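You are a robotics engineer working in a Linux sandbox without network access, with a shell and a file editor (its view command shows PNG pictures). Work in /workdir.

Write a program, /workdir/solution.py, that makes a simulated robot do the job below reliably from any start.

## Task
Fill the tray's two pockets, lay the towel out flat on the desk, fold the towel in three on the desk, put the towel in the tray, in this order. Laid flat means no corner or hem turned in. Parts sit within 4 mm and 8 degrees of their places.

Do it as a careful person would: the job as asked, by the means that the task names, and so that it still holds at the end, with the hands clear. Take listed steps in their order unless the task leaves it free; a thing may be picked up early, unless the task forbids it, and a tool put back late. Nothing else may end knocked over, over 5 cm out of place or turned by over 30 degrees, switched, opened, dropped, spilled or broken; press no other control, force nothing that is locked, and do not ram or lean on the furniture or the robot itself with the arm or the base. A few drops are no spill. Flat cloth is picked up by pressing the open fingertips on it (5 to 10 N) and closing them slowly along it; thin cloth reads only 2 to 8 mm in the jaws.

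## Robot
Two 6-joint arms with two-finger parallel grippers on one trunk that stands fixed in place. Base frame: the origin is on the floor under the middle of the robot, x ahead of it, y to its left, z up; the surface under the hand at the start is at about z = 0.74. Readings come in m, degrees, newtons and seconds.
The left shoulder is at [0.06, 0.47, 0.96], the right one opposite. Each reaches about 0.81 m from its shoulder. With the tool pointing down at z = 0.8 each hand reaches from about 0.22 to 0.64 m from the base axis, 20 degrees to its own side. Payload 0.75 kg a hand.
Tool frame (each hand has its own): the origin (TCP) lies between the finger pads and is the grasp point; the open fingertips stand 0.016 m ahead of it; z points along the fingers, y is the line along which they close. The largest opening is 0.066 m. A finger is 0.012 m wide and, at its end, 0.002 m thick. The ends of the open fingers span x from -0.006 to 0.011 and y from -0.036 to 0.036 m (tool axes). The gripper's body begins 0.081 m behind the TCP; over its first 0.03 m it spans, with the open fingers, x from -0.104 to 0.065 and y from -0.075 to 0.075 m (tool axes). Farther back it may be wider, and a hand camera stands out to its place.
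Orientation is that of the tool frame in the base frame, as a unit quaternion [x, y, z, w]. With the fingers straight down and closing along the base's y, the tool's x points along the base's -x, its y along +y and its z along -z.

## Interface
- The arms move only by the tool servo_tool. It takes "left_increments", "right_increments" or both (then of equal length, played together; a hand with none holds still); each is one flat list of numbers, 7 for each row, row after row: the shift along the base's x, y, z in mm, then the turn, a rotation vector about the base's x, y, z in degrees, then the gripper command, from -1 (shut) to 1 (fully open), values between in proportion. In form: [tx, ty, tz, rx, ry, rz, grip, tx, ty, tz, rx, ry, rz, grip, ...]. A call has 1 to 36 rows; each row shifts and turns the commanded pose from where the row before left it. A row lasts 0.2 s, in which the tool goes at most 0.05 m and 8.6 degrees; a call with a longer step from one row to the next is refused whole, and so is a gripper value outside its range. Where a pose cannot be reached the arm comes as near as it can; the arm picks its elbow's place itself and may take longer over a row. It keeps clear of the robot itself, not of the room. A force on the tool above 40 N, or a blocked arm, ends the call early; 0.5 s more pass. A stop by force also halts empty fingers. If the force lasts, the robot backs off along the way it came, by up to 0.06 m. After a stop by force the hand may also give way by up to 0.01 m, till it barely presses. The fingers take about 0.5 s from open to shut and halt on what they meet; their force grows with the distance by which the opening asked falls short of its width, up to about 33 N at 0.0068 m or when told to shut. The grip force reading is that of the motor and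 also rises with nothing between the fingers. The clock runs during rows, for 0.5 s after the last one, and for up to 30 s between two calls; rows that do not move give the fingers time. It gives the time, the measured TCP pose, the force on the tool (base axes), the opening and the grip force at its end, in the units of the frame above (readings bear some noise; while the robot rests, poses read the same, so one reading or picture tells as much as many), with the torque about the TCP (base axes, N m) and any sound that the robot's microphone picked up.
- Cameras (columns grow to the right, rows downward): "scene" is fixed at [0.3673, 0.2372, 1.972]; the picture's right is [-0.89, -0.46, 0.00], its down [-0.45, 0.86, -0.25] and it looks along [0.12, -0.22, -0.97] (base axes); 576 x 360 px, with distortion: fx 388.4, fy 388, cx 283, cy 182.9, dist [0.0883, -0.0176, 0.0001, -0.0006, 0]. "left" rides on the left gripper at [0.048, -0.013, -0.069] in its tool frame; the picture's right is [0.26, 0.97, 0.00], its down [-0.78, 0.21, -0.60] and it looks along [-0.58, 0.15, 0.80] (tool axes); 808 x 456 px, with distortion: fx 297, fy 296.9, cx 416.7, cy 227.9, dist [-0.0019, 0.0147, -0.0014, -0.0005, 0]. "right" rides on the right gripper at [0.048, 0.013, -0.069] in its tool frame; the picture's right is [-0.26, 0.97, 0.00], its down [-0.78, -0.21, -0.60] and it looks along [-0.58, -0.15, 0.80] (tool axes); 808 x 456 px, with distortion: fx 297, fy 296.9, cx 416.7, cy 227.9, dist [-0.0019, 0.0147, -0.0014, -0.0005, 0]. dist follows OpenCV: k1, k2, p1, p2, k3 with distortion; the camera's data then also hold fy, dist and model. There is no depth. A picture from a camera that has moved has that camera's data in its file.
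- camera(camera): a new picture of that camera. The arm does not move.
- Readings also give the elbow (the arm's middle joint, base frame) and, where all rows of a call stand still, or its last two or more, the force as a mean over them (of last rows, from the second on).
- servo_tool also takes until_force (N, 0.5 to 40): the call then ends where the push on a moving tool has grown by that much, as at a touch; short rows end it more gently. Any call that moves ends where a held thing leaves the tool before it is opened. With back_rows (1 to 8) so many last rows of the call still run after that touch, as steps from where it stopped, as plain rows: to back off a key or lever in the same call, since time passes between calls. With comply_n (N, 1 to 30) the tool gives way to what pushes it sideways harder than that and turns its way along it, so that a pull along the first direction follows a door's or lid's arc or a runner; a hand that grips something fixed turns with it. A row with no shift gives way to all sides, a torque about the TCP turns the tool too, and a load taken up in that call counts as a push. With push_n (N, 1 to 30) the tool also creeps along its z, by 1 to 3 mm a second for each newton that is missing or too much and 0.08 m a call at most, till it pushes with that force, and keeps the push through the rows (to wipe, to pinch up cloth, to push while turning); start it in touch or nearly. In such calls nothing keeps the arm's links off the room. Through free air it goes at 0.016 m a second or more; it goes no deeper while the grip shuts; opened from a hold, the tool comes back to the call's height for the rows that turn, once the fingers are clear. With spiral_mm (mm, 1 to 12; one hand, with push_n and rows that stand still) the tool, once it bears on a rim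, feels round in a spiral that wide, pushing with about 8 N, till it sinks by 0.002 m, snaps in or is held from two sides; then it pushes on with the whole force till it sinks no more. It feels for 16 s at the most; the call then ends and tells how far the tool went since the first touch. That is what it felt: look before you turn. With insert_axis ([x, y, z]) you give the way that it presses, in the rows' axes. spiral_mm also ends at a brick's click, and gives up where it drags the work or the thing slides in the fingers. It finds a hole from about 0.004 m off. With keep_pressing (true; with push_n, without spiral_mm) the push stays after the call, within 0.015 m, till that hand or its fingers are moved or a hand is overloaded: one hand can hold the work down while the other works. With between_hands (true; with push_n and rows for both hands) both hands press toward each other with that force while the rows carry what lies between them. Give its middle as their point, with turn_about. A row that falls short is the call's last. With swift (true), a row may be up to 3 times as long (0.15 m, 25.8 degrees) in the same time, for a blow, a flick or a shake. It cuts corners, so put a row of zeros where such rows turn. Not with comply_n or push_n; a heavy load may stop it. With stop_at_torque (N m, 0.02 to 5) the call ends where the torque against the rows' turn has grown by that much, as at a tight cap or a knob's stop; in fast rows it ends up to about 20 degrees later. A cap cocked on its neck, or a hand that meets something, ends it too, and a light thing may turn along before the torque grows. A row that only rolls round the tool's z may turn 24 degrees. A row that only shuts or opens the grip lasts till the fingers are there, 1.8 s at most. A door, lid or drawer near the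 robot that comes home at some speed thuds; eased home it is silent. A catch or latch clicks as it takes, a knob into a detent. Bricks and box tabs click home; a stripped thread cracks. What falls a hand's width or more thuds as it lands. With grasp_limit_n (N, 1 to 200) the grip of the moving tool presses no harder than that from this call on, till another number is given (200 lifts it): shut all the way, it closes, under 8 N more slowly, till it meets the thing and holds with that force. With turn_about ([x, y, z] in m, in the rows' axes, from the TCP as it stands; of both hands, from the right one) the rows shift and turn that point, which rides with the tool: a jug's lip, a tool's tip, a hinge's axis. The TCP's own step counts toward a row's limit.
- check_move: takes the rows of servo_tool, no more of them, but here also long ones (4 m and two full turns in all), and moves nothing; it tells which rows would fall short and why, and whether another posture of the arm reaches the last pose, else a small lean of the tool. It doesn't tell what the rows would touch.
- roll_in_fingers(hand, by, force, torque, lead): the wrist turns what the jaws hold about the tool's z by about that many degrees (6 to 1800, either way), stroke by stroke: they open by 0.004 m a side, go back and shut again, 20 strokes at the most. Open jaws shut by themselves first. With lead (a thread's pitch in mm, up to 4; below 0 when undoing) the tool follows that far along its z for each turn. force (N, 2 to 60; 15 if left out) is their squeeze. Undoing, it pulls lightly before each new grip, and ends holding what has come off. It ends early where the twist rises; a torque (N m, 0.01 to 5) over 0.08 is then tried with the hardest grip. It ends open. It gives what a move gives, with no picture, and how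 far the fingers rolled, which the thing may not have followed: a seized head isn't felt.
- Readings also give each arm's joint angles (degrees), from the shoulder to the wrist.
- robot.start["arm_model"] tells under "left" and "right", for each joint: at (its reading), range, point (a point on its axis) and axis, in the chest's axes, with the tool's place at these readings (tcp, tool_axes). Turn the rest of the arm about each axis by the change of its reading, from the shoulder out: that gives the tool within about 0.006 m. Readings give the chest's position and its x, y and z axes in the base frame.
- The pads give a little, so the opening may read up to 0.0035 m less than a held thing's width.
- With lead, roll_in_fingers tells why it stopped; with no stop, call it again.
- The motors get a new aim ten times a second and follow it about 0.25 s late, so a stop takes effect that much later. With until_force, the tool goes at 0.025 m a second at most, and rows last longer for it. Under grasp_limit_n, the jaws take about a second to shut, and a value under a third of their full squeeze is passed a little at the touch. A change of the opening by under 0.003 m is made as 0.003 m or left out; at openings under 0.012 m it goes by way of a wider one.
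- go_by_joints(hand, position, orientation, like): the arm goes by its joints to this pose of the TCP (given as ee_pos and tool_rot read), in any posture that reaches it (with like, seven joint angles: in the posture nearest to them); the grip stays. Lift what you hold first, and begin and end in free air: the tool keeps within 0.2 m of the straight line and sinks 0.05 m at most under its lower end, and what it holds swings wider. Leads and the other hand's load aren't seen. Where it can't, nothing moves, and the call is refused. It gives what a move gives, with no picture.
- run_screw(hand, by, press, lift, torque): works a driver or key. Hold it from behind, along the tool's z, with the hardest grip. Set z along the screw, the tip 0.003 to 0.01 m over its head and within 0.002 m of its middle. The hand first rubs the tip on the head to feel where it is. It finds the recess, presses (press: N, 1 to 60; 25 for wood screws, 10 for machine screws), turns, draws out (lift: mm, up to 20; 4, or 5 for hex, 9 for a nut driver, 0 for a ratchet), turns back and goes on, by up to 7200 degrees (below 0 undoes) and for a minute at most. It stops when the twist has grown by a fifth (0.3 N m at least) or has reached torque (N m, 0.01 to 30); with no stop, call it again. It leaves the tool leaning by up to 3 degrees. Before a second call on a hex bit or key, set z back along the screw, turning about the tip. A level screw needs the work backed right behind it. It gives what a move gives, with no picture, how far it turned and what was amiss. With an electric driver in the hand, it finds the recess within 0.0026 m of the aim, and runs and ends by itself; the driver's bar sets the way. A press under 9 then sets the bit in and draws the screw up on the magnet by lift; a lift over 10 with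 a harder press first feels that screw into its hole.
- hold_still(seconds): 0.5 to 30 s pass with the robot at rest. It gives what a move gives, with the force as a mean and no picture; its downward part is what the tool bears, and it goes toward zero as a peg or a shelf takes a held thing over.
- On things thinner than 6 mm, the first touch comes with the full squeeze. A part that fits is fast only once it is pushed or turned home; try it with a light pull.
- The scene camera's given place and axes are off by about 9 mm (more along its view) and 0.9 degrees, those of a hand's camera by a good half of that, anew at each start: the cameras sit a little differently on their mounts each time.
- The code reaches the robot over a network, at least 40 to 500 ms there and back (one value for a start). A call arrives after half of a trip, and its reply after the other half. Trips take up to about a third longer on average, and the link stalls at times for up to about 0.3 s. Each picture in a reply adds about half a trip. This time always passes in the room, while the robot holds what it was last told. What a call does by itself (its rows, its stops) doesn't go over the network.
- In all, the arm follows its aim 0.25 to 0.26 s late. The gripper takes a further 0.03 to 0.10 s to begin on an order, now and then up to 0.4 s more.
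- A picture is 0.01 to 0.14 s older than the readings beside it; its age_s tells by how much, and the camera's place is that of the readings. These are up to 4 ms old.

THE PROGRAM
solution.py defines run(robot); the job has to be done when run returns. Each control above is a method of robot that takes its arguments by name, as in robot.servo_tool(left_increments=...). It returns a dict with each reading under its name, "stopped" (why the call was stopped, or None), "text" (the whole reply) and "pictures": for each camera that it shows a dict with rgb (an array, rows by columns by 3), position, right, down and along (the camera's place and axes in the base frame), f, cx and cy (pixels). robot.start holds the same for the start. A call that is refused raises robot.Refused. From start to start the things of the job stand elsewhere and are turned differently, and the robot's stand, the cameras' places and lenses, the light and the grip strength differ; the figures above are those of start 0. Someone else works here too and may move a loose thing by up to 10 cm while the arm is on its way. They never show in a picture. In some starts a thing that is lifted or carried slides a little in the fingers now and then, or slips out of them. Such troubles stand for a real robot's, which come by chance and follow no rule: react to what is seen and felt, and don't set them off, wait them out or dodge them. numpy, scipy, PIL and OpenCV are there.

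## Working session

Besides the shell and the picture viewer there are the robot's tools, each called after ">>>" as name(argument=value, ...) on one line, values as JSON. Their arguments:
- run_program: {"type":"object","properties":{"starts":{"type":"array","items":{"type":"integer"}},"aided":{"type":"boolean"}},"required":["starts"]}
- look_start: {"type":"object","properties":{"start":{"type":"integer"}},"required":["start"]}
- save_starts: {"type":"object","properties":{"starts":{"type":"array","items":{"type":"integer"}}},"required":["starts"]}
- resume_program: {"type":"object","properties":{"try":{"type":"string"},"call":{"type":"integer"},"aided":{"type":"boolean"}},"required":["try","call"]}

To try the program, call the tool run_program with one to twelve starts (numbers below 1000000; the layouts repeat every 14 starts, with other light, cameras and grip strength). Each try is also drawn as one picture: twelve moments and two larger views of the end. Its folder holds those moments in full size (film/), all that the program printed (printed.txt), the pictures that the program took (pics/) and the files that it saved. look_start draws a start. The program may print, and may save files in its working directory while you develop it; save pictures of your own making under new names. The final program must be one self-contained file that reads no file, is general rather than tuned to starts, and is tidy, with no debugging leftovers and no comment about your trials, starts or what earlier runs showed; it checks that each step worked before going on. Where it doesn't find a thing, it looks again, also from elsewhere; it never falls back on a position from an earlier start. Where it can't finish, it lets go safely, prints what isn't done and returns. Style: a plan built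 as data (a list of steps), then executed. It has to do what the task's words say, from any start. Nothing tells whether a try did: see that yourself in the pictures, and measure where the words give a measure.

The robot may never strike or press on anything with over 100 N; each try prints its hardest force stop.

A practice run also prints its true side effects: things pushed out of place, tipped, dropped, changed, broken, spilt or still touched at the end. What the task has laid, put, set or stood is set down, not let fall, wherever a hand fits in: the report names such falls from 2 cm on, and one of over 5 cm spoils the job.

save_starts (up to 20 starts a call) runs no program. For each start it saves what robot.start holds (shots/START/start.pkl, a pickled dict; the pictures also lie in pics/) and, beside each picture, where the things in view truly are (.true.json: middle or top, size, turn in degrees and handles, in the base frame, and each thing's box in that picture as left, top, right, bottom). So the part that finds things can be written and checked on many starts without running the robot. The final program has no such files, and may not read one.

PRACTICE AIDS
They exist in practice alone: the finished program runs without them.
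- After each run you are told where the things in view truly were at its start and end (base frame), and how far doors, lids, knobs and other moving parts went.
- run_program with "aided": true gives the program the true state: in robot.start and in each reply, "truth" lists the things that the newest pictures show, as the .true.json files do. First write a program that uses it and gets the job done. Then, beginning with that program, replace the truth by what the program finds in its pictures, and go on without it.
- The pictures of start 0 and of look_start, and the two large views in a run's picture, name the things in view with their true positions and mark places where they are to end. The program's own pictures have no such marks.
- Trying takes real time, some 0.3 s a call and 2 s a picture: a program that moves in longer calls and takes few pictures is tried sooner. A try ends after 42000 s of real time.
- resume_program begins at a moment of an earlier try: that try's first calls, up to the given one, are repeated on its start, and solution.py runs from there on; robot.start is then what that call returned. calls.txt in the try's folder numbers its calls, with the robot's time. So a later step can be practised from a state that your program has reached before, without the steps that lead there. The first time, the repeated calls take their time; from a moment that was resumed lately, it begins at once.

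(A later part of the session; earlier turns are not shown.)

View /workdir/dev/v.png

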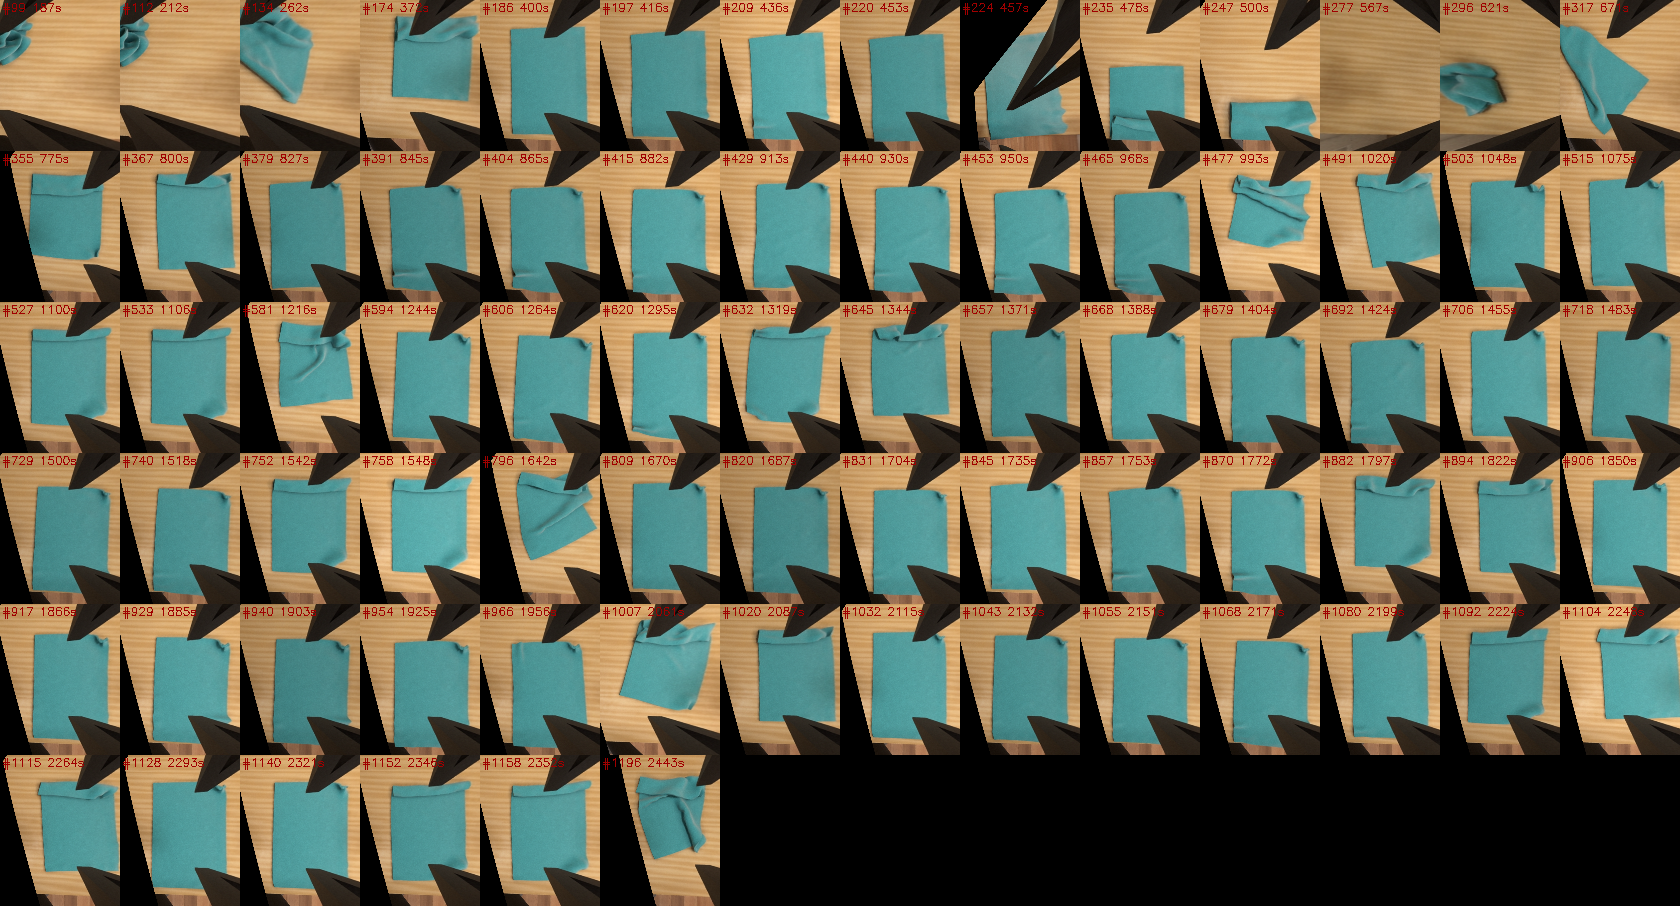

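```bash
cd /workdir && wc -l dev/src/*.py && cat dev/src/g_towel.py
```

```text
  192 dev/src/a_geometry.py
  349 dev/src/b_model.py
  205 dev/src/c_parts_sight.py
  118 dev/src/c_towel_sight.py
  269 dev/src/d_rig.py
  315 dev/src/e_parts.py
  549 dev/src/g_towel.py
   72 dev/src/z_plan.py
 2069 total


# ---------------------------------------------------------------- pinching cloth

FINGERTIP = vec(0.005, 0, 0.0155)
FACING = {hand: -90 * SIDE[hand] for hand in HANDS}
DEEPEST_Z, HELD_LOW_Z = DESK_Z - 0.0035, DESK_Z + 0.029
TIP_DEPTH, HEM_DEPTH, HEM_MARGIN = 0.025, 0.035, 0.019
NEAREST_HEM = 0.258
LEAST_CLOTH = 0.0025
FIRM_PRESS = 13.0
ARM_GIVE = 0.0019  # metres for each newton, with the hand a metre from the shoulder


@dataclass
class Pinch:
    """The open jaws press down in a pose and shut while the hand slides, so that one finger can stay in place."""
    pose: np.ndarray
    opening: float
    slide: np.ndarray
    skew: float


def pinch_at(arm, point, yaw, leeway, z=DESK_Z + 0.0005, least=0, opening=OPEN, slide=(0.0, 0.0), roll=0.0):
    """The pinch that shuts on a point with the least lean and the least skew from a yaw; None if out of reach."""
    bearing = bearing_of(arm.hand, point)
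    choices = [(abs(skew) / 2 + abs(lean), skew, lean) for skew in range(-leeway, leeway + 1, 5) for lean in range(-32, 33, 2)
               if abs(wrap(yaw - skew - bearing)) < 158 and (lean >= least or not least)]
    for _, skew, lean in sorted(choices):
        taken = bearing + wrap(yaw - skew - bearing)
        pose = leaning((*(point - slide), z), taken, lean, roll * np.sign(np.dot(slide, toward(taken + 90))))
        pose[:3] -= axes_of(pose) @ FINGERTIP
        if arm.reaches(moved(pose, z=0.002), opening) and arm.reaches(moved(pose, *slide, 0.04), 0):
            return Pinch(pose, opening, vec(*slide), skew)
    return None


def tip_pinch(arm, corner, deeper=0.0):
    """Gathers a tip from both sides, with the cloth running ahead of the hand; a narrow tip farther in."""
    depth = TIP_DEPTH + deeper + 0.02 * (corner.angle < 45)
    return pinch_at(arm, corner.point + depth * corner.inward, heading(corner.inward), 45)


def hem_pinch(arm, corner, partner, deeper):
    """Gathers the hem that runs from a corner to its partner: the inner finger stays, the outer one sweeps it in."""
    along = corner.side_toward(partner)
    inward = across(along) * np.sign(across(along) @ corner.inward)
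    point = corner.point + HEM_MARGIN * along + (HEM_DEPTH + deeper) * inward
    least = 12 if norm(partner - corner.point) > 0.24 else 22
    pinches = (pinch_at(arm, point, heading(along), 30, least=least, opening=0.05, slide=0.024 * inward, roll=roll)
               for roll in (5, 1))
    return next(filter(None, pinches), None)


def too_near(outline):
    """By how much the near hem lies too close to the robot for a pinch of the usual depth."""
    return max(NEAREST_HEM - min(corner.point[0] for corner in outline.box()[NEAR].values()), 0.0)


def end_pinches(rig, end):
    """A choice of pinches for both hands, at the two corners of an end that is about as wide as the towel."""
    def choose(outline, _deeper):
        corners = outline.box()[end]
        if not 0.19 < norm(corners['left'].point - corners['right'].point) < TOWEL_WIDTH + 0.03:
            return dict.fromkeys(HANDS)
        deeper = too_near(outline) * (end == NEAR)
        return {hand: hem_pinch(arm, corners[hand], corners[OTHER[hand]].point, deeper) for hand, arm in rig.arms.items()}
    return choose


def overview(rig, z=DESK_Z + CLOTH / 2):
    """Looks down on the towel from both sides, and again from elsewhere until its whole rim has been seen."""
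    places = [rig.towel.centre] if rig.towel.found else []
    for place in places + [vec(0.45, 0.0), vec(0.5, 0.3), vec(0.3, 0.0), vec(0.45, -0.3)]:
        x, y = np.clip(place, (0.3, -0.3), (0.45, 0.3))
        rig.travel({hand: arm.reaching(leaning((x, SIDE[hand] * max(SIDE[hand] * y + 0.2, 0.08), 1.05), FACING[hand], 8))
                    for hand, arm in rig.arms.items()}, OPEN)
        rig.towel = Outline(rig.model, [rig.look(name) for name in (*HANDS, 'scene')], z)
        if rig.towel.found and rig.towel.guesswork < 0.012:
            break
    if not rig.towel.found:
        raise Trouble('the towel is not to be seen')
    return rig.towel


def release(rig, sweeps):
    """Opens the jaws a little and sweeps the gathered cloth out flat, each hand in its own direction."""
    ways = {}
    for hand, direction in sweeps.items():
        pose = rig.arms[hand].pose
        ways[hand] = [Leg(jaw=0.03, rows=2), Leg(moved(pose, *(0.03 * direction), 0.003), rows=3),
                      Leg(moved(pose, *(0.04 * direction), 0.06), rows=2)]
    rig.go(ways)


def press(rig, pinches):
    """Sets the open fingertips on the cloth, and lowers them further until they press firmly."""
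    rig.bear({hand: [Leg(moved(pinch.pose, z=0.045), pinch.opening), Leg(moved(pinch.pose, z=0.014), rows=2),
                     Leg(pinch.pose, rows=3), Leg()] for hand, pinch in pinches.items()})
    if any(norm(rig.arms[hand].tool[0][:2] - pinch.pose[:2]) > 0.02 for hand, pinch in pinches.items()):
        raise Trouble('a hand does not get to the towel')
    for _ in range(5):
        depths = {}
        for hand in pinches:
            pose, force = rig.arms[hand].pose, rig.arms[hand].force[2]
            wanted = (FIRM_PRESS - force) * ARM_GIVE * norm(pose[:2] - SHOULDER[hand][:2]) ** 2
            depths[hand] = min(wanted, pose[2] + axes_of(pose)[2] @ FINGERTIP - DEEPEST_Z)
        if max(depths.values()) < 0.001:
            break
        rig.bear({hand: Leg(moved(rig.arms[hand].pose, z=-depth), rows=2) for hand, depth in depths.items() if depth > 0})


def shut_on_cloth(rig, pinches):
    """Shuts the pressed jaws slowly and lifts them a little; unless all hold a fold, puts it down again."""
    shut = {hand: moved(rig.arms[hand].pose, *pinch.slide) for hand, pinch in pinches.items()}
    rig.skews.update({hand: pinch.skew for hand, pinch in pinches.items()})
    try:
        rig.go({hand: [Leg(pose, 0.0, rows=7), Leg(rows=2), Leg(moved(pose, z=0.045), rows=3)] for hand, pose in shut.items()})
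        if all(rig.arms[hand].width > LEAST_CLOTH for hand in pinches):
            return True
    except Halt:
        pass
    rig.go({hand: Leg(moved(pose, z=0.016), rows=2) for hand, pose in shut.items()})
    release(rig, {hand: -unit(pinch.slide) for hand, pinch in pinches.items()})
    return False


def grasp(rig, choose, look, outline=None):
    """Takes the cloth by the pinches that choose finds on an outline, once a close look has borne them out."""
    deeper = 0.0
    for _ in range(4):
        outline = outline or look(rig)
        first = choose(outline, deeper) if outline.found else {None: None}
        if None in first.values():
            raise Trouble('the towel offers no hold where one is needed')
        rig.travel({hand: rig.arms[hand].reaching(moved(pinch.pose, *(-0.035 * toward(pinch.pose[3])), 0.082))
                    for hand, pinch in first.items()}, OPEN)
        closer = Outline(rig.model, outline.views + [rig.look(hand) for hand in first], outline.z)
        pinches, outline = choose(closer, deeper) if closer.found else {None: None}, None
        if None in pinches.values() or any(norm(pinches[hand].pose[:2] - first[hand].pose[:2]) > 0.03 for hand in first):
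            continue
        press(rig, pinches)
        if shut_on_cloth(rig, pinches):
            rig.towel, rig.let_go_at = closer, None
            return pinches
        deeper += 0.01
    raise Trouble('the fingers get no hold of the towel')


def draw(rig, lines, step=0.045, rest=0):
    """Draws held cloth along one line of poses for each hand, then rests for some rows."""
    ways = {hand: [rig.arms[hand].pose] for hand in lines}
    for goals in zip(*lines.values()):
        goals = {hand: rig.arms[hand].reaching(goal) for hand, goal in zip(lines, goals)}
        count = int(np.ceil(max(norm(goals[hand][:3] - way[-1][:3]) for hand, way in ways.items()) / step + 1e-6))
        for hand, way in ways.items():
            way += [rig.arms[hand].reaching(pose) for pose in np.linspace(way[-1], goals[hand], count + 1)[1:]]
    rig.go({hand: way[1:] + [Leg(rows=rest)] * bool(rest) for hand, way in ways.items()}, step=step + 0.001)


def facing(hand, point, tilt=(0.0, 0.0), twist=0.0):
    """The pose of a hand that faces the other one, but for a twist; it leans in, so that their bodies keep apart."""
    return leaning(point, FACING[hand], 15) + vec(0, 0, 0, twist, *tilt)


def abreast(way, span, twists=(0.0, 0.0)):
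    """The lines of both hands for a way of the point between them, given by x, z and the fingers' tilt toward x."""
    return {hand: [facing(hand, (x, SIDE[hand] * span / 2, z), (tilt, 0), twist) for x, z, tilt in way]
            for hand, twist in zip(HANDS, twists)}


def span_of(rig):
    return norm(rig.arms['left'].tool[0] - rig.arms['right'].tool[0])


# ---------------------------------------------------------------- opening the towel

TRAIL_ENDS = {'left': vec(0.68, 0.24), 'right': vec(0.45, 0.1)}
# Along the trail: the share of its way, and how much of the hanging towel has come down on the desk by then.
TRAIL = ((0.0, -0.04), (0.52, 0.06), (0.86, 0.235), (1.0, 0.5))
CORNER_HANG, FULL_HANG = 0.395, 0.455
SLACK_DIAGONAL, SLACK_WIDTH = 0.385, 0.225
# Where the towel is laid for the flap on either side to come within the opposite hand's reach.
DIAGONAL_Y = {'left': -0.055, 'right': 0.095}
WATCHING = {'left': leaning((0.33, 0.14, 1.05), -90, 25), 'right': leaning((0.3, -0.42, 0.92), 92, 70)}
SHEET = Grid((0.04, -0.17), (0.54, 0.17), 0.002)


def hanging_x(rig):
    """How near to the robot the towel can hang and still be over the desk."""
    return max(rig.model.desk[0, 0] + 0.03, 0.25)


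def trail_line(rig, hand):
    return vec(hanging_x(rig) + 0.02, -0.11), TRAIL_ENDS[hand]


def holding(rig, hand, point, course):
    """The pose in which the held cloth runs from the fingers along a course, as far as the wrist can turn."""
    bearing = bearing_of(hand, point)
    return leaning(point, bearing + np.clip(wrap(course - bearing) - rig.skews[hand], -150, 150))


def silhouette(rig, hand):
    """What hangs from a hand, as the other one's camera sees it: rows run downward and columns along x."""
    view = rig.look(OTHER[hand])
    points = rig.arms[hand].tool[0] + vec(0, 0.015, 0) + SHEET.xy @ np.array([(0, 0, -1.0), (1.0, 0, 0)])
    return largest_patch(sample(towel_evidence(view) * (1 - view.hidden), view.camera.project(points)) > 0.5)


def hoist(rig, hand):
    """Lifts the towel until it hangs free from one hand, which turns on the way while the arm is still bent."""
    top, end = trail_line(rig, hand)
    if rig.arms[hand].pose[2] < 1.1:
        draw(rig, {hand: [holding(rig, hand, (0.38, 0.17 * SIDE[hand], 1.1), heading(top - end))]})
    way = ((*(top + vec(0.03, 0.1 * SIDE[hand])), 1.28), (*top, 1.28))
    draw(rig, {hand: [holding(rig, hand, point, heading(top - end)) for point in way]}, rest=5)


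def trail(rig, hand, stages):
    """Lands the hanging towel on a slant, back upward, so that its lowest corner is dragged out behind."""
    top, end = trail_line(rig, hand)
    landing = [(*(top + share * (end - top)), DESK_Z + max(rig.hang - landed, 0.05)) for share, landed in stages]
    draw(rig, {hand: [holding(rig, hand, point, heading(top - end)) for point in landing]})


def drop(rig, hands):
    """Lets go of cloth that is held just above the desk."""
    poses = {hand: rig.arms[hand].pose for hand in hands}
    rig.go({hand: [Leg(jaw=0.045, rows=2), moved(pose, *(-0.002 * pose[4:]), 0.07)] for hand, pose in poses.items()})


def put_down(rig, hand):
    pose = rig.arms[hand].pose
    draw(rig, {hand: [moved(pose, z=min(DESK_Z + 0.05 - pose[2], 0))]})
    drop(rig, [hand])
    rig.let_go_at = pose[:2]


def lay_aside(rig, hand):
    rig.park([OTHER[hand]])
    hoist(rig, hand)
    trail(rig, hand, TRAIL)
    put_down(rig, hand)


def take_body(rig, hand, outline, aim):
    """Takes the towel well within its rim, as near to a point as the hand gets."""
    depth = ndimage.distance_transform_edt(outline.mask) * MAP.cell
    core = MAP.xy[depth >= min(0.03, depth.max())]
    strain = np.maximum(norm(core - SHOULDER[hand][:2]) - 0.62, 0) + np.maximum(NEAREST_HEM - core[:, 0], 0)
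    core = core[np.argsort(norm(core - aim) + 20 * strain)]
    for number, point in enumerate(core[:1200:400]):
        pinch = pinch_at(rig.arms[hand], point, bearing_of(hand, point) + 30 * number, 45, DESK_Z + 0.02, opening=0.05)
        if pinch is not None:
            rig.travel({hand: rig.arms[hand].reaching(moved(pinch.pose, z=0.13))}, OPEN)
            press(rig, {hand: pinch})
            if shut_on_cloth(rig, {hand: pinch}):
                return
    raise Trouble('the fingers get no hold of the towel')


def fetch(rig, outline):
    """The right hand brings the towel from its own side of the desk to the middle."""
    rig.park(['left'])
    take_body(rig, 'right', outline, outline.centre)
    pose = rig.arms['right'].pose
    draw(rig, {'right': [moved(pose, z=1.2 - pose[2])]})
    rig.hang = TOWEL_WIDTH
    lay_aside(rig, 'right')
    rig.let_go_at = None


def take_corner(rig):
    """The left hand takes the tip that stands out most; only from a true corner does the towel hang at full length.

    A towel that hangs shorter is trailed, which drags a true corner out for the next try. Now and
    then the hand takes the towel just anywhere, which shakes out folds that keep the corners hidden.
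    """
    def pinch_of(corner, deeper=0.0):
        return next(filter(None, (tip_pinch(rig.arms['left'], corner, deeper + more) for more in (0, 0.012, 0.024))), None)

    def choose(outline, deeper):
        corner = outline.corner(norm(outline.rim - origin) - (norm(outline.rim - tip.point) > 0.04))
        return {'left': pinch_of(corner, deeper)}

    def look(rig):
        overview(rig)
        rig.travel({'right': WATCHING['right']}, OPEN)
        return rig.towel

    rig.searches['corner'] += 1
    outline = look(rig)
    is_far = outline.centre[1] < 0 and norm(outline.rim - SHOULDER['left'][:2]).min() > 0.6
    if is_far or rig.model.over_tray(outline.centre, 0.03):
        fetch(rig, outline)
        outline = look(rig)
    origin = outline.centre if rig.let_go_at is None else rig.let_go_at
    tip = next(filter(pinch_of, outline.tips(norm(outline.rim - origin), 0.04)[:3]), None)
    if tip is None or rig.searches['corner'] % 4 == 0:
        take_body(rig, 'left', outline, rig.model.random.choice(outline.rim))
    else:
        grasp(rig, choose, look, outline)
    hoist(rig, 'left')
    rig.hang = min(SHEET.xs[silhouette(rig, 'left').any(1)].max(initial=TOWEL_WIDTH), FULL_HANG)
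    if rig.hang < CORNER_HANG:
        raise Trouble('the towel hangs too short for that')
    rig.searches['corner'] = 0


def peek(hand, point):
    """A way to look at one spot with a free hand while the other holds the towel."""
    def look(rig):
        back = point - 0.06 * toward(bearing_of(hand, point))
        rig.travel({hand: rig.arms[hand].reaching(outward(hand, (*back, 0.98), -8))}, OPEN)
        return Outline(rig.model, [rig.look(hand), rig.look('scene')])
    return look


def take_tail(rig):
    """The right hand takes the corner that trails farthest behind the left one."""
    def choose(outline, deeper):
        return {'right': tip_pinch(rig.arms['right'], outline.corner(outline.rim @ behind), deeper)}

    top, end = trail_line(rig, 'left')
    behind = unit(top - end)
    trail(rig, 'left', TRAIL[:-1])
    grasp(rig, choose, peek('right', top - 0.16 * behind))


def lay_diagonal(rig, span, y, lifts):
    """Lifts the towel by two opposite corners and lays it down about y, so that the other two point at the robot."""
    def lines(*way):
        return {hand: [holding(rig, hand, (x, y + SIDE[hand] * span / 2, z), FACING[hand]) for x, z in way] for hand in HANDS}

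    x = hanging_x(rig) - 0.005
    draw(rig, {hand: [moved(rig.arms[hand].pose, z=lifts[hand]), *line] for hand, line in lines((x, 1.15)).items()}, rest=5)
    draw(rig, lines((x, 1.02), (x + 0.06, 0.96), (x + 0.19, 0.84), (0.565, 0.815)))


def take_neighbour(rig):
    """Lays the towel down folded along its diagonal; one hand then changes to the upper flap, which opens it like a book."""
    def choose(outline, deeper):
        tips = [tip for tip in outline.tips(outline.rim @ toward(165 * SIDE[holder]), 0.02)
                if tip.point[0] < held[0] - 0.08 and tip.inward[0] > 0 and norm(tip.point - held[:2]) < 0.27]
        nearest = min(tips, key=lambda tip: norm(tip.point - held[:2]), default=None)
        return {taker: nearest and tip_pinch(rig.arms[taker], nearest, deeper)}

    span = min(span_of(rig) + 0.04, SLACK_DIAGONAL)
    lay_diagonal(rig, span, DIAGONAL_Y['left'], {'left': 0.15, 'right': 0.27})
    holder = Outline(rig.model, [rig.look('scene')]).upper_flap(DIAGONAL_Y['left'])
    if holder == 'right':
        lay_diagonal(rig, span, DIAGONAL_Y['right'], dict.fromkeys(HANDS, 0.1))
    taker, held = OTHER[holder], rig.arms[holder].pose
    rig.go({holder: rig.arms[holder].reaching(vec(*held[:4], 0, -25 * SIDE[holder]))})
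    drop(rig, [taker])
    grasp(rig, choose, peek(taker, held[:2] - vec(0.2, 0.1 * SIDE[holder])))


def stretch(rig):
    """Draws the hands apart until the hem between them is nearly straight, or until it holds them back."""
    for _ in range(7):
        asked = rig.arms['left'].pose[1] - rig.arms['right'].pose[1]
        if asked > SLACK_WIDTH - 0.002 or asked - span_of(rig) > 0.011:
            break
        more = min(0.014, SLACK_WIDTH - asked) / 2
        rig.go({hand: Leg(moved(arm.pose, y=SIDE[hand] * more), rows=2) for hand, arm in rig.arms.items()}, touching=True)
    return min(asked, span_of(rig))


def lay_away(rig, span, twists=(0.0, 0.0)):
    """Hangs the towel by the held hem and lays it down from near to far, so that its free corners come to lie near."""
    x = hanging_x(rig)
    lines = abreast([(0.38, 1.19, 5), (x, 1.19, 0)], span, twists)
    draw(rig, {hand: [moved(rig.arms[hand].pose, z=0.15), *line] for hand, line in lines.items()}, rest=4)
    way = [(x + 0.02, 1.16, 0), (x + 0.14, 1.1, 5), (x + 0.25, 0.98, 5), (x + 0.35, 0.86, 10), (0.66, 0.79, 10)]
    draw(rig, abreast(way, stretch(rig), twists))
    drop(rig, HANDS)


def lay_toward(rig, span, x):
    """Hangs the towel by the held hem, lays it down from far to near until the hands are at x, and sweeps the hem out."""
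    draw(rig, abreast([(rig.arms['left'].pose[0], 0.95, 0), (0.55, 1.16, 0), (0.697, 1.14, 0)], span), rest=4)
    draw(rig, abreast([(0.645, 1.11, 0), (x + 0.205, 1.0, 0), (x + 0.065, 0.84, -10), (x, HELD_LOW_Z + 0.001, -20)], span))
    release(rig, {hand: vec(-1, 0.25 * SIDE[hand]) for hand in HANDS})


def spread(rig):
    """Lays the towel out by two neighbouring tips, twisted half ahead, so that its sides curl neither under nor over."""
    lay_away(rig, min(span_of(rig), SLACK_WIDTH), [45 * SIDE[hand] - rig.skews[hand] for hand in HANDS])


def lies_ready(rig, outline):
    """Whether the towel lies flat on the desk, square before the robot and within reach."""
    left, right = (corner.point for corner in outline.box()[NEAR].values())
    x, y = (left + right) / 2
    return (outline.is_flat and too_near(outline) < 0.016 and np.all(rig.model.on_desk([left, right], -0.006))
            and x < 0.35 and abs(y) < 0.04 and abs(left[0] - right[0]) < 0.03)


def flatten(rig):
    """Takes the near corners and lays the towel down afresh, end for end unless they are clean, until it lies ready."""
    for number in range(9):
        outline = overview(rig)
        if lies_ready(rig, outline):
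            return
        if outline.area < 0.5 * TOWEL_LENGTH * TOWEL_WIDTH or number == 8:
            break
        grasp(rig, end_pinches(rig, NEAR), overview, outline)
        left, right = rig.towel.box()[NEAR].values()
        lengths, widths, _ = rig.towel.measures()
        if left.is_clean and right.is_clean and widths[1] > TOWEL_WIDTH - 0.016 and max(lengths) > 0.315 and number % 4 != 3:
            lay_toward(rig, span_of(rig) - 0.002, max(rig.model.desk[0, 0] + 0.07, 0.325) + too_near(rig.towel))
        else:
            lay_away(rig, span_of(rig) - 0.002)
    raise Trouble('the towel does not lie flat')


# ---------------------------------------------------------------- folding the towel

HALF_FOLDED = 0.292
FOLDED = HALF_FOLDED / 2 + 0.004
STACK_Z = DESK_Z + 2 * CLOTH
FOLD_TILT = -10


def fold_over(rig, landings, direction, depth, reach, layers, angles):
    """Swings a hem that is held at a given depth along an arc of a given reach, and lays its corners on their landings."""
    lines = {}
    for hand, landing in landings.items():
        end = landing - depth * direction + HEM_MARGIN * unit(landings[OTHER[hand]] - landing)
        lines[hand] = [facing(hand, (*(end - reach * (1 + toward(angle)[0]) * direction),
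                                     HELD_LOW_Z + layers * CLOTH * angle / 180 + 0.8 * reach * toward(angle)[1]),
                              FOLD_TILT * direction) for angle in angles]
    draw(rig, lines, step=0.03)
    release(rig, dict.fromkeys(HANDS, direction))


def fold_near_third(rig):
    """Lifts the near end, pulls the far end within reach, and lays the near third over the middle."""
    grasp(rig, end_pinches(rig, NEAR), overview, rig.towel)
    span, aim = span_of(rig) - 0.002, max(rig.model.desk[0, 0] + HALF_FOLDED + 0.025, 0.555)
    draw(rig, abreast([(0.29, 0.85, 0), (aim - 0.31, 0.93, 0)], span), step=0.03, rest=2)
    pulled = Outline(rig.model, [rig.look('scene')])
    far = pulled.rim[(pulled.rim[:, 0] > 0.45) & (np.abs(pulled.rim[:, 1]) < 0.1)]
    far_x = np.median(far[:, 0]) if len(far) else 0.0
    if abs(far_x - aim) > 0.04:
        far_x = aim
    flap, depth = TOWEL_LENGTH - HALF_FOLDED, HEM_DEPTH + too_near(rig.towel)
    landings = {hand: vec(far_x - HALF_FOLDED + flap, SIDE[hand] * (span / 2 + HEM_MARGIN)) for hand in HANDS}
    fold_over(rig, landings, vec(1, 0), depth, flap - depth + 0.005, 1, (80, 110, 140, 165, 180))
    if not overview(rig).is_oblong(HALF_FOLDED + vec(-0.018, 0.022), TOWEL_WIDTH + vec(-0.015, 0.02), 0.016):
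        raise Trouble('the first fold is askew')


def fold_far_third(rig):
    """Lays the far third over the other two."""
    grasp(rig, end_pinches(rig, FAR), overview, rig.towel)
    box = rig.towel.box()
    length = np.mean([box[NEAR][hand].point - box[FAR][hand].point for hand in HANDS], 0)
    direction = unit(length)
    landings = {hand: box[FAR][hand].point + ((box[NEAR][hand].point - box[FAR][hand].point) @ direction - 0.006) * direction
                for hand in HANDS}
    fold_over(rig, landings, direction, HEM_DEPTH, norm(length) / 2 - HEM_DEPTH - 0.003, 2, (35, 60, 90, 120, 150, 180))


def is_folded(outline, slack=0.0):
    sizes = (FOLDED + vec(-0.027, 0.022 + slack), TOWEL_WIDTH + vec(-0.018 - slack, 0.025 + slack))
    return outline.found and any(outline.is_oblong(*order, 0.02 + slack) for order in (sizes, sizes[::-1]))


def view_of_stack(rig):
    """Looks down on the folded towel; in the tray, whose walls hide it from the sides, only from right above."""
    if not (rig.towel.found and rig.model.over_tray(rig.towel.centre)):
        overview(rig, STACK_Z)
    if rig.model.over_tray(rig.towel.centre):
        look_into_tray(rig)
    return rig.towel


def check_folds(rig):
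    if not is_folded(view_of_stack(rig)):
        raise Trouble('the folds are askew')


# ---------------------------------------------------------------- stowing the towel

END_DEPTH = 0.047
SHOWING = leaning((0.33, -0.15, 1.09), 0)
# The hand's way into the tray: x in the tray's frame, z, the fingers' tilt, and how much of the towel still hangs.
STOWING_WAY = ((-0.102, 1.09, 0, 1.0), (-0.102, 1.02, 0, 1.0), (-0.052, 0.985, 0, 0.85), (0.033, 0.89, 0, 0.45),
               (0.08, 0.815, 10, 0.1), (0.106, 0.784, 12, 0.0))


def view_of_tray(rig, place=(0.0, 0.0), lean=-10):
    """Looks down into the tray, having found it anew if it is not where it was."""
    for _ in range(2):
        above = leaning((*rig.model.from_tray(place), 1.05), rig.model.tray[2] - 90, lean)
        rig.travel({'right': rig.arms['right'].reaching(above)}, OPEN)
        view = rig.look('right')
        if refit_tray(rig, view):
            return view
        survey(rig)
    raise Trouble('the tray is not to be seen')


def look_into_tray(rig):
    rig.towel = Outline(rig.model, [view_of_tray(rig), view_of_tray(rig, (0.09, 0.04), -20)], TRAY_FLOOR_Z + 3 * CLOTH)


def hanging_offsets(rig):
    """How far along x the middle of the hanging towel's upper and lower end lie from the right hand."""
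    rig.travel({'left': WATCHING['left']}, OPEN)
    towel = silhouette(rig, 'right')
    rows = np.flatnonzero(towel.sum(1) * SHEET.cell > 0.55 * FOLDED)[:-8]
    if not 0.1 < len(rows) * SHEET.cell < TOWEL_WIDTH + 0.02:
        raise Trouble('the towel does not hang folded from the hand')
    middles = towel[rows] @ SHEET.ys / towel[rows].sum(1)
    return np.polyval(np.polyfit(SHEET.xs[rows], middles, 1), (0.0, TOWEL_WIDTH - 0.03))


def stow(rig):
    """Takes the folded towel by one end and lays it into the tray from near to far."""
    def choose(outline, _deeper):
        end, inward = outline.short_end()
        return {'right': pinch_at(rig.arms['right'], end + END_DEPTH * inward, heading(inward) - 90, 0, DESK_Z + 0.009,
                                  slide=0.024 * inward, roll=6)}

    model = rig.model
    rig.travel({'left': WATCHING['left']}, OPEN)
    view_of_tray(rig)
    pinch = grasp(rig, choose, view_of_stack, rig.towel)['right']
    start, inward, rig.hang = rig.arms['right'].pose, unit(pinch.slide), TOWEL_WIDTH
    draw(rig, {'right': [moved(start, *(0.06 * inward), 0.12), moved(start, *(0.08 * inward), 0.29), SHOWING]})
    upper, lower = hanging_offsets(rig)
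    yaw = model.tray[2]
    line = [vec(*model.from_tray((x, -upper - hanging * (lower - upper))), z, yaw + 90, *(tilt * toward(yaw)))
            for x, z, tilt, hanging in STOWING_WAY]
    draw(rig, {'right': line[:1]}, step=0.02, rest=6)
    draw(rig, {'right': line[1:]}, step=0.025)
    release(rig, {'right': 0.7 * toward(yaw)})
    if not lies_in_tray(rig):
        raise Trouble('the towel does not lie neatly within the tray')


def lies_in_tray(rig):
    look_into_tray(rig)
    rim = rig.model.to_tray(rig.towel.rim)
    return is_folded(rig.towel, 0.01) and rim[:, 0].min() > BLOCK_END - 0.012 and np.all(np.abs(rim) < TRAY_HALF + 0.002)
```

```bash
cd /workdir && cat dev/src/d_rig.py dev/src/z_plan.py
```

```text
# ---------------------------------------------------------------- moving

OPEN = 0.066
ROW_SHIFT, ROW_TURN, CALL_ROWS = 0.0495, 8.5, 36
JOINT_PLAY = vec(0.2, 0.45, 0.32, 0.06, 0.02, 0.17)
HAND_CORNERS = np.array([(x, y, -0.081) for x in (-0.104, 0.065) for y in (-0.04, 0.04)]
                        + [(0, -0.075, -0.081), (0, 0.075, -0.081), (0.068, 0, -0.06)])
PARKED = {hand: vec(0.26, 0.48 * SIDE[hand], 1.08, 0, -12, 0) for hand in HANDS}
TRAVEL_Z = 0.9
STRAIGHT_ELBOW = 12.0


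class Halt(Trouble):
    """The robot ended a move early."""


def leaning(point, yaw, lean=0.0, roll=0.0):
    """The pose whose fingers lean toward the side that the hand's camera looks to, and roll along the jaws."""
    return vec(*point, yaw, *(lean * toward(yaw) + roll * toward(yaw + 90)))


def outward(hand, point, lean=0.0):
    """The pose of a hand that points away from its shoulder."""
    return leaning(point, bearing_of(hand, point), lean)


def moved(pose, x=0.0, y=0.0, z=0.0):
    return pose + vec(x, y, z, 0, 0, 0)


def is_clear(hand, pose, jaw):
    """Whether the hand keeps off the desk and off the robot's own platform and shoulder."""
    axes = axes_of(pose)
    body = pose[:3] + HAND_CORNERS @ axes.T
    fingers = [np.linspace((tip, side * (jaw / 2 + 0.003), 0.016), (root, side * (jaw / 2 + 0.04), -0.075), 12)
               for tip, root in ((-0.006, -0.02), (0.011, 0.03)) for side in (-1, 1)]
    points = np.r_[body, pose[:3] + np.concatenate(fingers) @ axes.T]
    on_platform = (points[:, 0] < PLATFORM_END + 0.018) & (points[:, 2] < PLATFORM_Z + 0.008)
    on_shoulder = (norm(points[:, :2] - SHOULDER[hand][:2]) < 0.105) & (points[:, 2] < 0.94)
    return body[:, 2].min() > DESK_Z + 0.008 and not np.any(on_platform | on_shoulder)


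def limited(v, length):
    return v * min(1.0, length / max(norm(v), 1e-9))


@dataclass
class Leg:
    """A straight piece of a hand's way, which takes at least so many rows; None keeps what was."""
    pose: np.ndarray = None
    jaw: float = None
    rows: int = 1


class Arm:
    """Turns true poses into rows. Friction keeps each joint a fixed play behind its aim, so the rows lead by that."""

    def __init__(self, hand, model, reading):
        self.hand, self.model, self.jaw = hand, model, OPEN
        self.read(reading)
        self.resume()

    def read(self, reading):
        self.joints = inverse(self.hand, vec(*reading[self.hand + '_ee_pos']),
                              quaternion_axes(reading[self.hand + '_tool_rot']))
        self.width, self.force = reading[self.hand + '_gripper_width'], vec(*reading[self.hand + '_ft_force'])
        self.is_locked = reading[self.hand + '_joint angles'][3] < STRAIGHT_ELBOW

    @property
    def tool(self):
        return self.model.tool(self.hand, self.joints)

    @property
    def measured(self):
        return pose_of(self.hand, *self.tool)

    def reaches(self, pose, jaw=OPEN):
        q = self.model.joints(self.hand, pose)
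        return (self.model.wrist_span(self.hand, pose) < WORKING_SPAN and q[1] < 69 and 15 < q[4] < 120
                and np.all(np.abs(q) < 170) and is_clear(self.hand, pose, jaw))

    def reaching(self, pose):
        """A pose with as much more lean away from the shoulder as the arm needs to get there with ease."""
        bearing = bearing_of(self.hand, pose)
        for lean in range(88):
            leant = vec(*pose[:3], bearing + wrap(pose[3] - bearing), *(pose[4:] + lean * toward(bearing)))
            if self.model.wrist_span(self.hand, leant) < EASY_SPAN:
                break
        return leant

    def anchor(self):
        """Counts further rows from where the joints are, so that the next move makes up what the last one missed."""
        self.aim = self.joints
        self.command = forward(self.hand, self.joints + JOINT_PLAY * self.slack)

    def resume(self):
        """Goes on from where the hand has come to rest."""
        self.pose, self.slack = self.measured, np.zeros(6)
        self.jaw = min(self.width, OPEN) if self.jaw else 0.0
        self.anchor()

    def row(self, pose, jaw):
        joints = self.model.joints(self.hand, pose)
        self.slack = np.clip(self.slack + (joints - self.aim) / 0.06, -1, 1)
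        self.aim, self.pose, self.jaw = joints, pose, jaw
        point, axes = forward(self.hand, joints + JOINT_PLAY * self.slack)
        shift = limited(point - self.command[0], ROW_SHIFT)
        rotation = limited(rotvec(axes @ self.command[1].T), ROW_TURN)
        self.command = (self.command[0] + shift, turn(*rotation) @ self.command[1])
        return [float(value) for value in (*(1000 * shift), *rotation, np.clip(2 * jaw / OPEN - 1, -1, 1))]


class Rig:
    """The robot in true coordinates, with what has been seen of the loose things."""

    def __init__(self, robot):
        self.robot, self.model = robot, Model(robot.start)
        self.arms = {hand: Arm(hand, self.model, robot.start) for hand in HANDS}
        self.parts, self.searches = {}, Counter()
        self.towel, self.skews, self.let_go_at, self.hang = None, dict.fromkeys(HANDS, 0), None, TOWEL_LENGTH
        self.time = robot.start['time']

    def look(self, name):
        picture = self.robot.camera(camera=name)['pictures'][name]
        if name in HANDS:
            return self.model.view(name, picture, self.arms[name].joints, self.arms[name].width)
        return self.model.view(name, picture)

    def go(self, ways, step=0.045, touching=False):
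        """Moves hands along their ways, leg by leg together; touching tells that they end pressed on something."""
        ways = {hand: [leg if isinstance(leg, Leg) else Leg(leg) for leg in (way if isinstance(way, list) else [way])]
                for hand, way in ways.items()}
        paths = {hand: [vec(*self.arms[hand].pose, self.arms[hand].jaw)] for hand in ways}
        for legs in zip(*ways.values()):
            goals = [vec(*(path[-1][:6] if leg.pose is None else leg.pose), path[-1][6] if leg.jaw is None else leg.jaw)
                     for leg, path in zip(legs, paths.values())]
            count = max(max(leg.rows, norm((goal - path[-1])[:3]) / step, norm((goal - path[-1])[3:6]) / 7.5)
                        for leg, goal, path in zip(legs, goals, paths.values()))
            for goal, path in zip(goals, paths.values()):
                path.extend(np.linspace(path[-1], goal, int(np.ceil(count - 1e-6)) + 1)[1:])
        for first in range(1, len(next(iter(paths.values()))), CALL_ROWS):
            self.play({hand: path[first:first + CALL_ROWS] for hand, path in paths.items()}, touching)

    def play(self, paths, touching):
        rows = {hand + '_increments': sum((self.arms[hand].row(point[:6], point[6]) for point in path), [])
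                for hand, path in paths.items()}
        try:
            reading = self.robot.servo_tool(**rows)
        except self.robot.Refused as refusal:
            reading = dict(self.robot.hold_still(seconds=0.5), stopped=str(refusal))
        self.time = reading['time']
        for hand, arm in self.arms.items():
            arm.read(reading)
            if hand in paths and (reading['stopped'] or norm(arm.tool[0] - arm.pose[:3]) > 0.035):
                arm.resume()
            elif hand in paths and not touching:
                arm.anchor()
        locked = [hand for hand in paths if self.arms[hand].is_locked]
        for hand in locked:
            self.unlock(hand)
        if reading['stopped'] or locked:
            raise Halt(reading['stopped'] or 'an arm was overstretched')

    def unlock(self, hand):
        """Bends an elbow that has swung through its straight place, from where no row brings it back."""
        arm = self.arms[hand]
        x, y, z = arm.tool[0] - vec(*(0.08 * toward(bearing_of(hand, arm.pose))), 0)
        joints = self.model.joints(hand, arm.reaching(outward(hand, (x, y, max(z, TRAVEL_Z)))))
        point, axes = forward(hand, joints)
        try:
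            arm.read(self.robot.go_by_joints(hand=hand, position=point.tolist(), like=np.insert(joints, 2, 0).tolist(),
                                             orientation=Rotation.from_matrix(axes).as_quat().tolist()))
        except self.robot.Refused as refusal:
            raise Halt(str(refusal)) from None
        arm.resume()

    def bear(self, ways, step=0.045):
        """A move onto something, which may as well end early at the robot's force limit."""
        try:
            self.go(ways, step, touching=True)
        except Halt as halt:
            if 'force' not in str(halt):
                raise

    def settle(self, hand, pose, within=0.0008):
        """Repeats a small move until the hand has got there."""
        for _ in range(4):
            miss = self.arms[hand].measured - pose
            if norm(miss[:3]) < within and norm(miss[3:]) < 900 * within:
                break
            self.go({hand: Leg(pose, rows=2)})

    def travel(self, goals, jaw=None):
        """Takes empty hands to poses by a way that is well above everything on the desk."""
        ways = {}
        for hand, goal in goals.items():
            start, reaching = self.arms[hand].pose, self.arms[hand].reaching
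            height = TRAVEL_Z * (norm(goal[:2] - start[:2]) > 0.03 or abs(goal[3] - start[3]) > 30)
            if norm(goal - start) > 1e-6 or jaw not in (None, self.arms[hand].jaw):
                above = [reaching(moved(pose, z=height - pose[2])) if pose[2] < height else pose for pose in (start, goal)]
                ways[hand] = [above[0], Leg(above[1], jaw), goal]
        if ways:
            self.go(ways)

    def park(self, hands=HANDS):
        self.travel({hand: PARKED[hand] for hand in hands}, OPEN)


# ---------------------------------------------------------------- the survey

def covered(rig, view, *placings):
    """The pixels of a view in which loose things may hide edges of desk and tray."""
    mask = cv2.dilate((towel_evidence(view) > 0.5).astype(np.uint8), np.ones((9, 9), np.uint8))
    for part, placing in (*rig.parts.items(), *placings):
        corners = view.camera.project(placing.corners(part)).clip(-2000, 3000).astype(np.int32)
        cv2.fillConvexPoly(mask, cv2.convexHull(corners), 1)
        cv2.polylines(mask, [cv2.convexHull(corners)], True, 1, 13)
    return mask


def locate_tray(rig):
    """Finds the tray afresh, if need be with the right hand's camera; returns the scene camera's view."""
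    rig.park()
    scene = rig.look('scene')
    tray = rough_tray(scene)
    for y in (-0.3, -0.4, -0.15):
        if tray is None:
            rig.travel({'right': leaning((0.42, y, 1.13), -90, -8)}, OPEN)
            tray = rough_tray(rig.look('right'))
    if tray is None:
        raise Trouble('the tray is not to be seen')
    rig.model.assume('tray', tray)
    return scene


def calibrate(rig, views):
    """Fits one hand's views in turn; if too few agree, the first has misled, and another one begins."""
    model = rig.model
    for view in views[:3]:
        model.fit_fingers(view)
    state, cov = model.state.copy(), model.cov.copy()
    for first in range(len(views)):
        if sum(model.fit_room(view, covered(rig, view)) for view in views[first:] + views[:first]) >= 4:
            return
        model.state, model.cov = state.copy(), cov.copy()
    raise Trouble('the edges of desk and tray do not fit the hands\' pictures')


def survey(rig):
    """Finds desk and tray, and calibrates both arms and all cameras on their edges."""
    model = rig.model
    scene = locate_tray(rig)
    model.assume('desk', rough_desk(scene, model.over_tray(ROOM.xy, 0.02)))
    model.fit_room(scene, covered(rig, scene))
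    x, y, _ = model.tray
    stations = [(leaning((0.30, 0.30, 1.05), -10, -15), leaning((0.36, -0.12, 1.0), 85, 12)),
                (PARKED['left'], leaning((x - 0.15, y, 1.02), 0, -10)),
                (leaning((0.38, 0.42, 0.95), -100), leaning((x - 0.02, y + 0.05, 0.95), -90)),
                (leaning((0.45, 0.12, 0.97), -100, 10), leaning((x - 0.15, y + 0.03, 0.9), 0)),
                (leaning((0.33, 0.18, 0.95), 20), leaning((x - 0.13, y - 0.02, 0.88), 90))]
    views = {hand: [] for hand in HANDS}
    for poses in stations:
        rig.go(dict(zip(HANDS, poses)))
        for hand in HANDS:
            views[hand].append(rig.look(hand))
    calibrate(rig, views['right'][1:] + views['right'][:1])
    calibrate(rig, views['left'])


# ---------------------------------------------------------------- the plan

@dataclass
class Step:
    """A piece of the job. Its action raises Trouble unless it worked; the plan then goes back by so many steps."""
    aim: str
    action: callable
    arguments: tuple = ()
    back: int = 0
    tries: int = 6


PATIENCE = 2400.0  # seconds after which a step that fails is not tried again
PLAN = [
    Step('find desk and tray', survey, tries=3),
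    Step('bring the jar to the right hand', bring, (JAR,)),
    Step('set the jar into its pocket', insert, (JAR,), back=1),
    Step('bring the soap to the right hand', bring, (SOAP,)),
    Step('set the soap into its pocket', insert, (SOAP,), back=1),
    Step('take a corner of the towel', take_corner, tries=30),
    Step('take the opposite corner', take_tail, back=1, tries=8),
    Step('take a neighbouring corner', take_neighbour, back=2, tries=12),
    Step('spread the towel', spread, back=3),
    Step('lay the towel flat', flatten, back=4, tries=12),
    Step('fold the near third over', fold_near_third, back=1),
    Step('fold the far third over', fold_far_third, back=6),
    Step('see that the towel is folded in three', check_folds, back=7),
    Step('lay the towel into the tray', stow, back=1),
]


def free_hands(rig):
    """Sets down whatever the hands hold, opens them and lifts them clear."""
    shut = [hand for hand, arm in rig.arms.items() if arm.jaw == 0]
    hand = max(shut, key=lambda hand: rig.arms[hand].width, default=None)
    try:
        if hand and rig.arms[hand].width > 0.02:
            pose = rig.arms[hand].pose
            level = RIM_Z if rig.model.over_tray(pose, 0.02) else DESK_Z
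            rig.go({hand: moved(pose, z=min(level + 0.04 - pose[2], 0))}, step=0.008, touching=True)
        elif hand and rig.arms[hand].width > 0.001:
            rig.go({OTHER[hand]: Leg(jaw=OPEN)})
            (lay_aside if rig.arms[hand].pose[2] > 1.0 else put_down)(rig, hand)
    except Halt:
        pass
    for hand, arm in rig.arms.items():
        try:
            rig.go({hand: [Leg(jaw=OPEN), moved(arm.pose, z=max(TRAVEL_Z - arm.pose[2], 0))]}, step=0.02)
        except Halt:
            pass


def run(robot):
    rig = Rig(robot)
    number, failures = 0, [0] * len(PLAN)
    while number < len(PLAN):
        step = PLAN[number]
        try:
            step.action(rig, *step.arguments)
            number += 1
        except Trouble as trouble:
            print(f'Could not {step.aim}: {trouble}.')
            free_hands(rig)
            failures[number] += 1
            if failures[number] == step.tries or rig.time > PATIENCE:
                print('Not done:', '; '.join(step.aim for step in PLAN[number - step.back:]))
                return
            number -= step.back
    rig.park()
    print('Done.')
```

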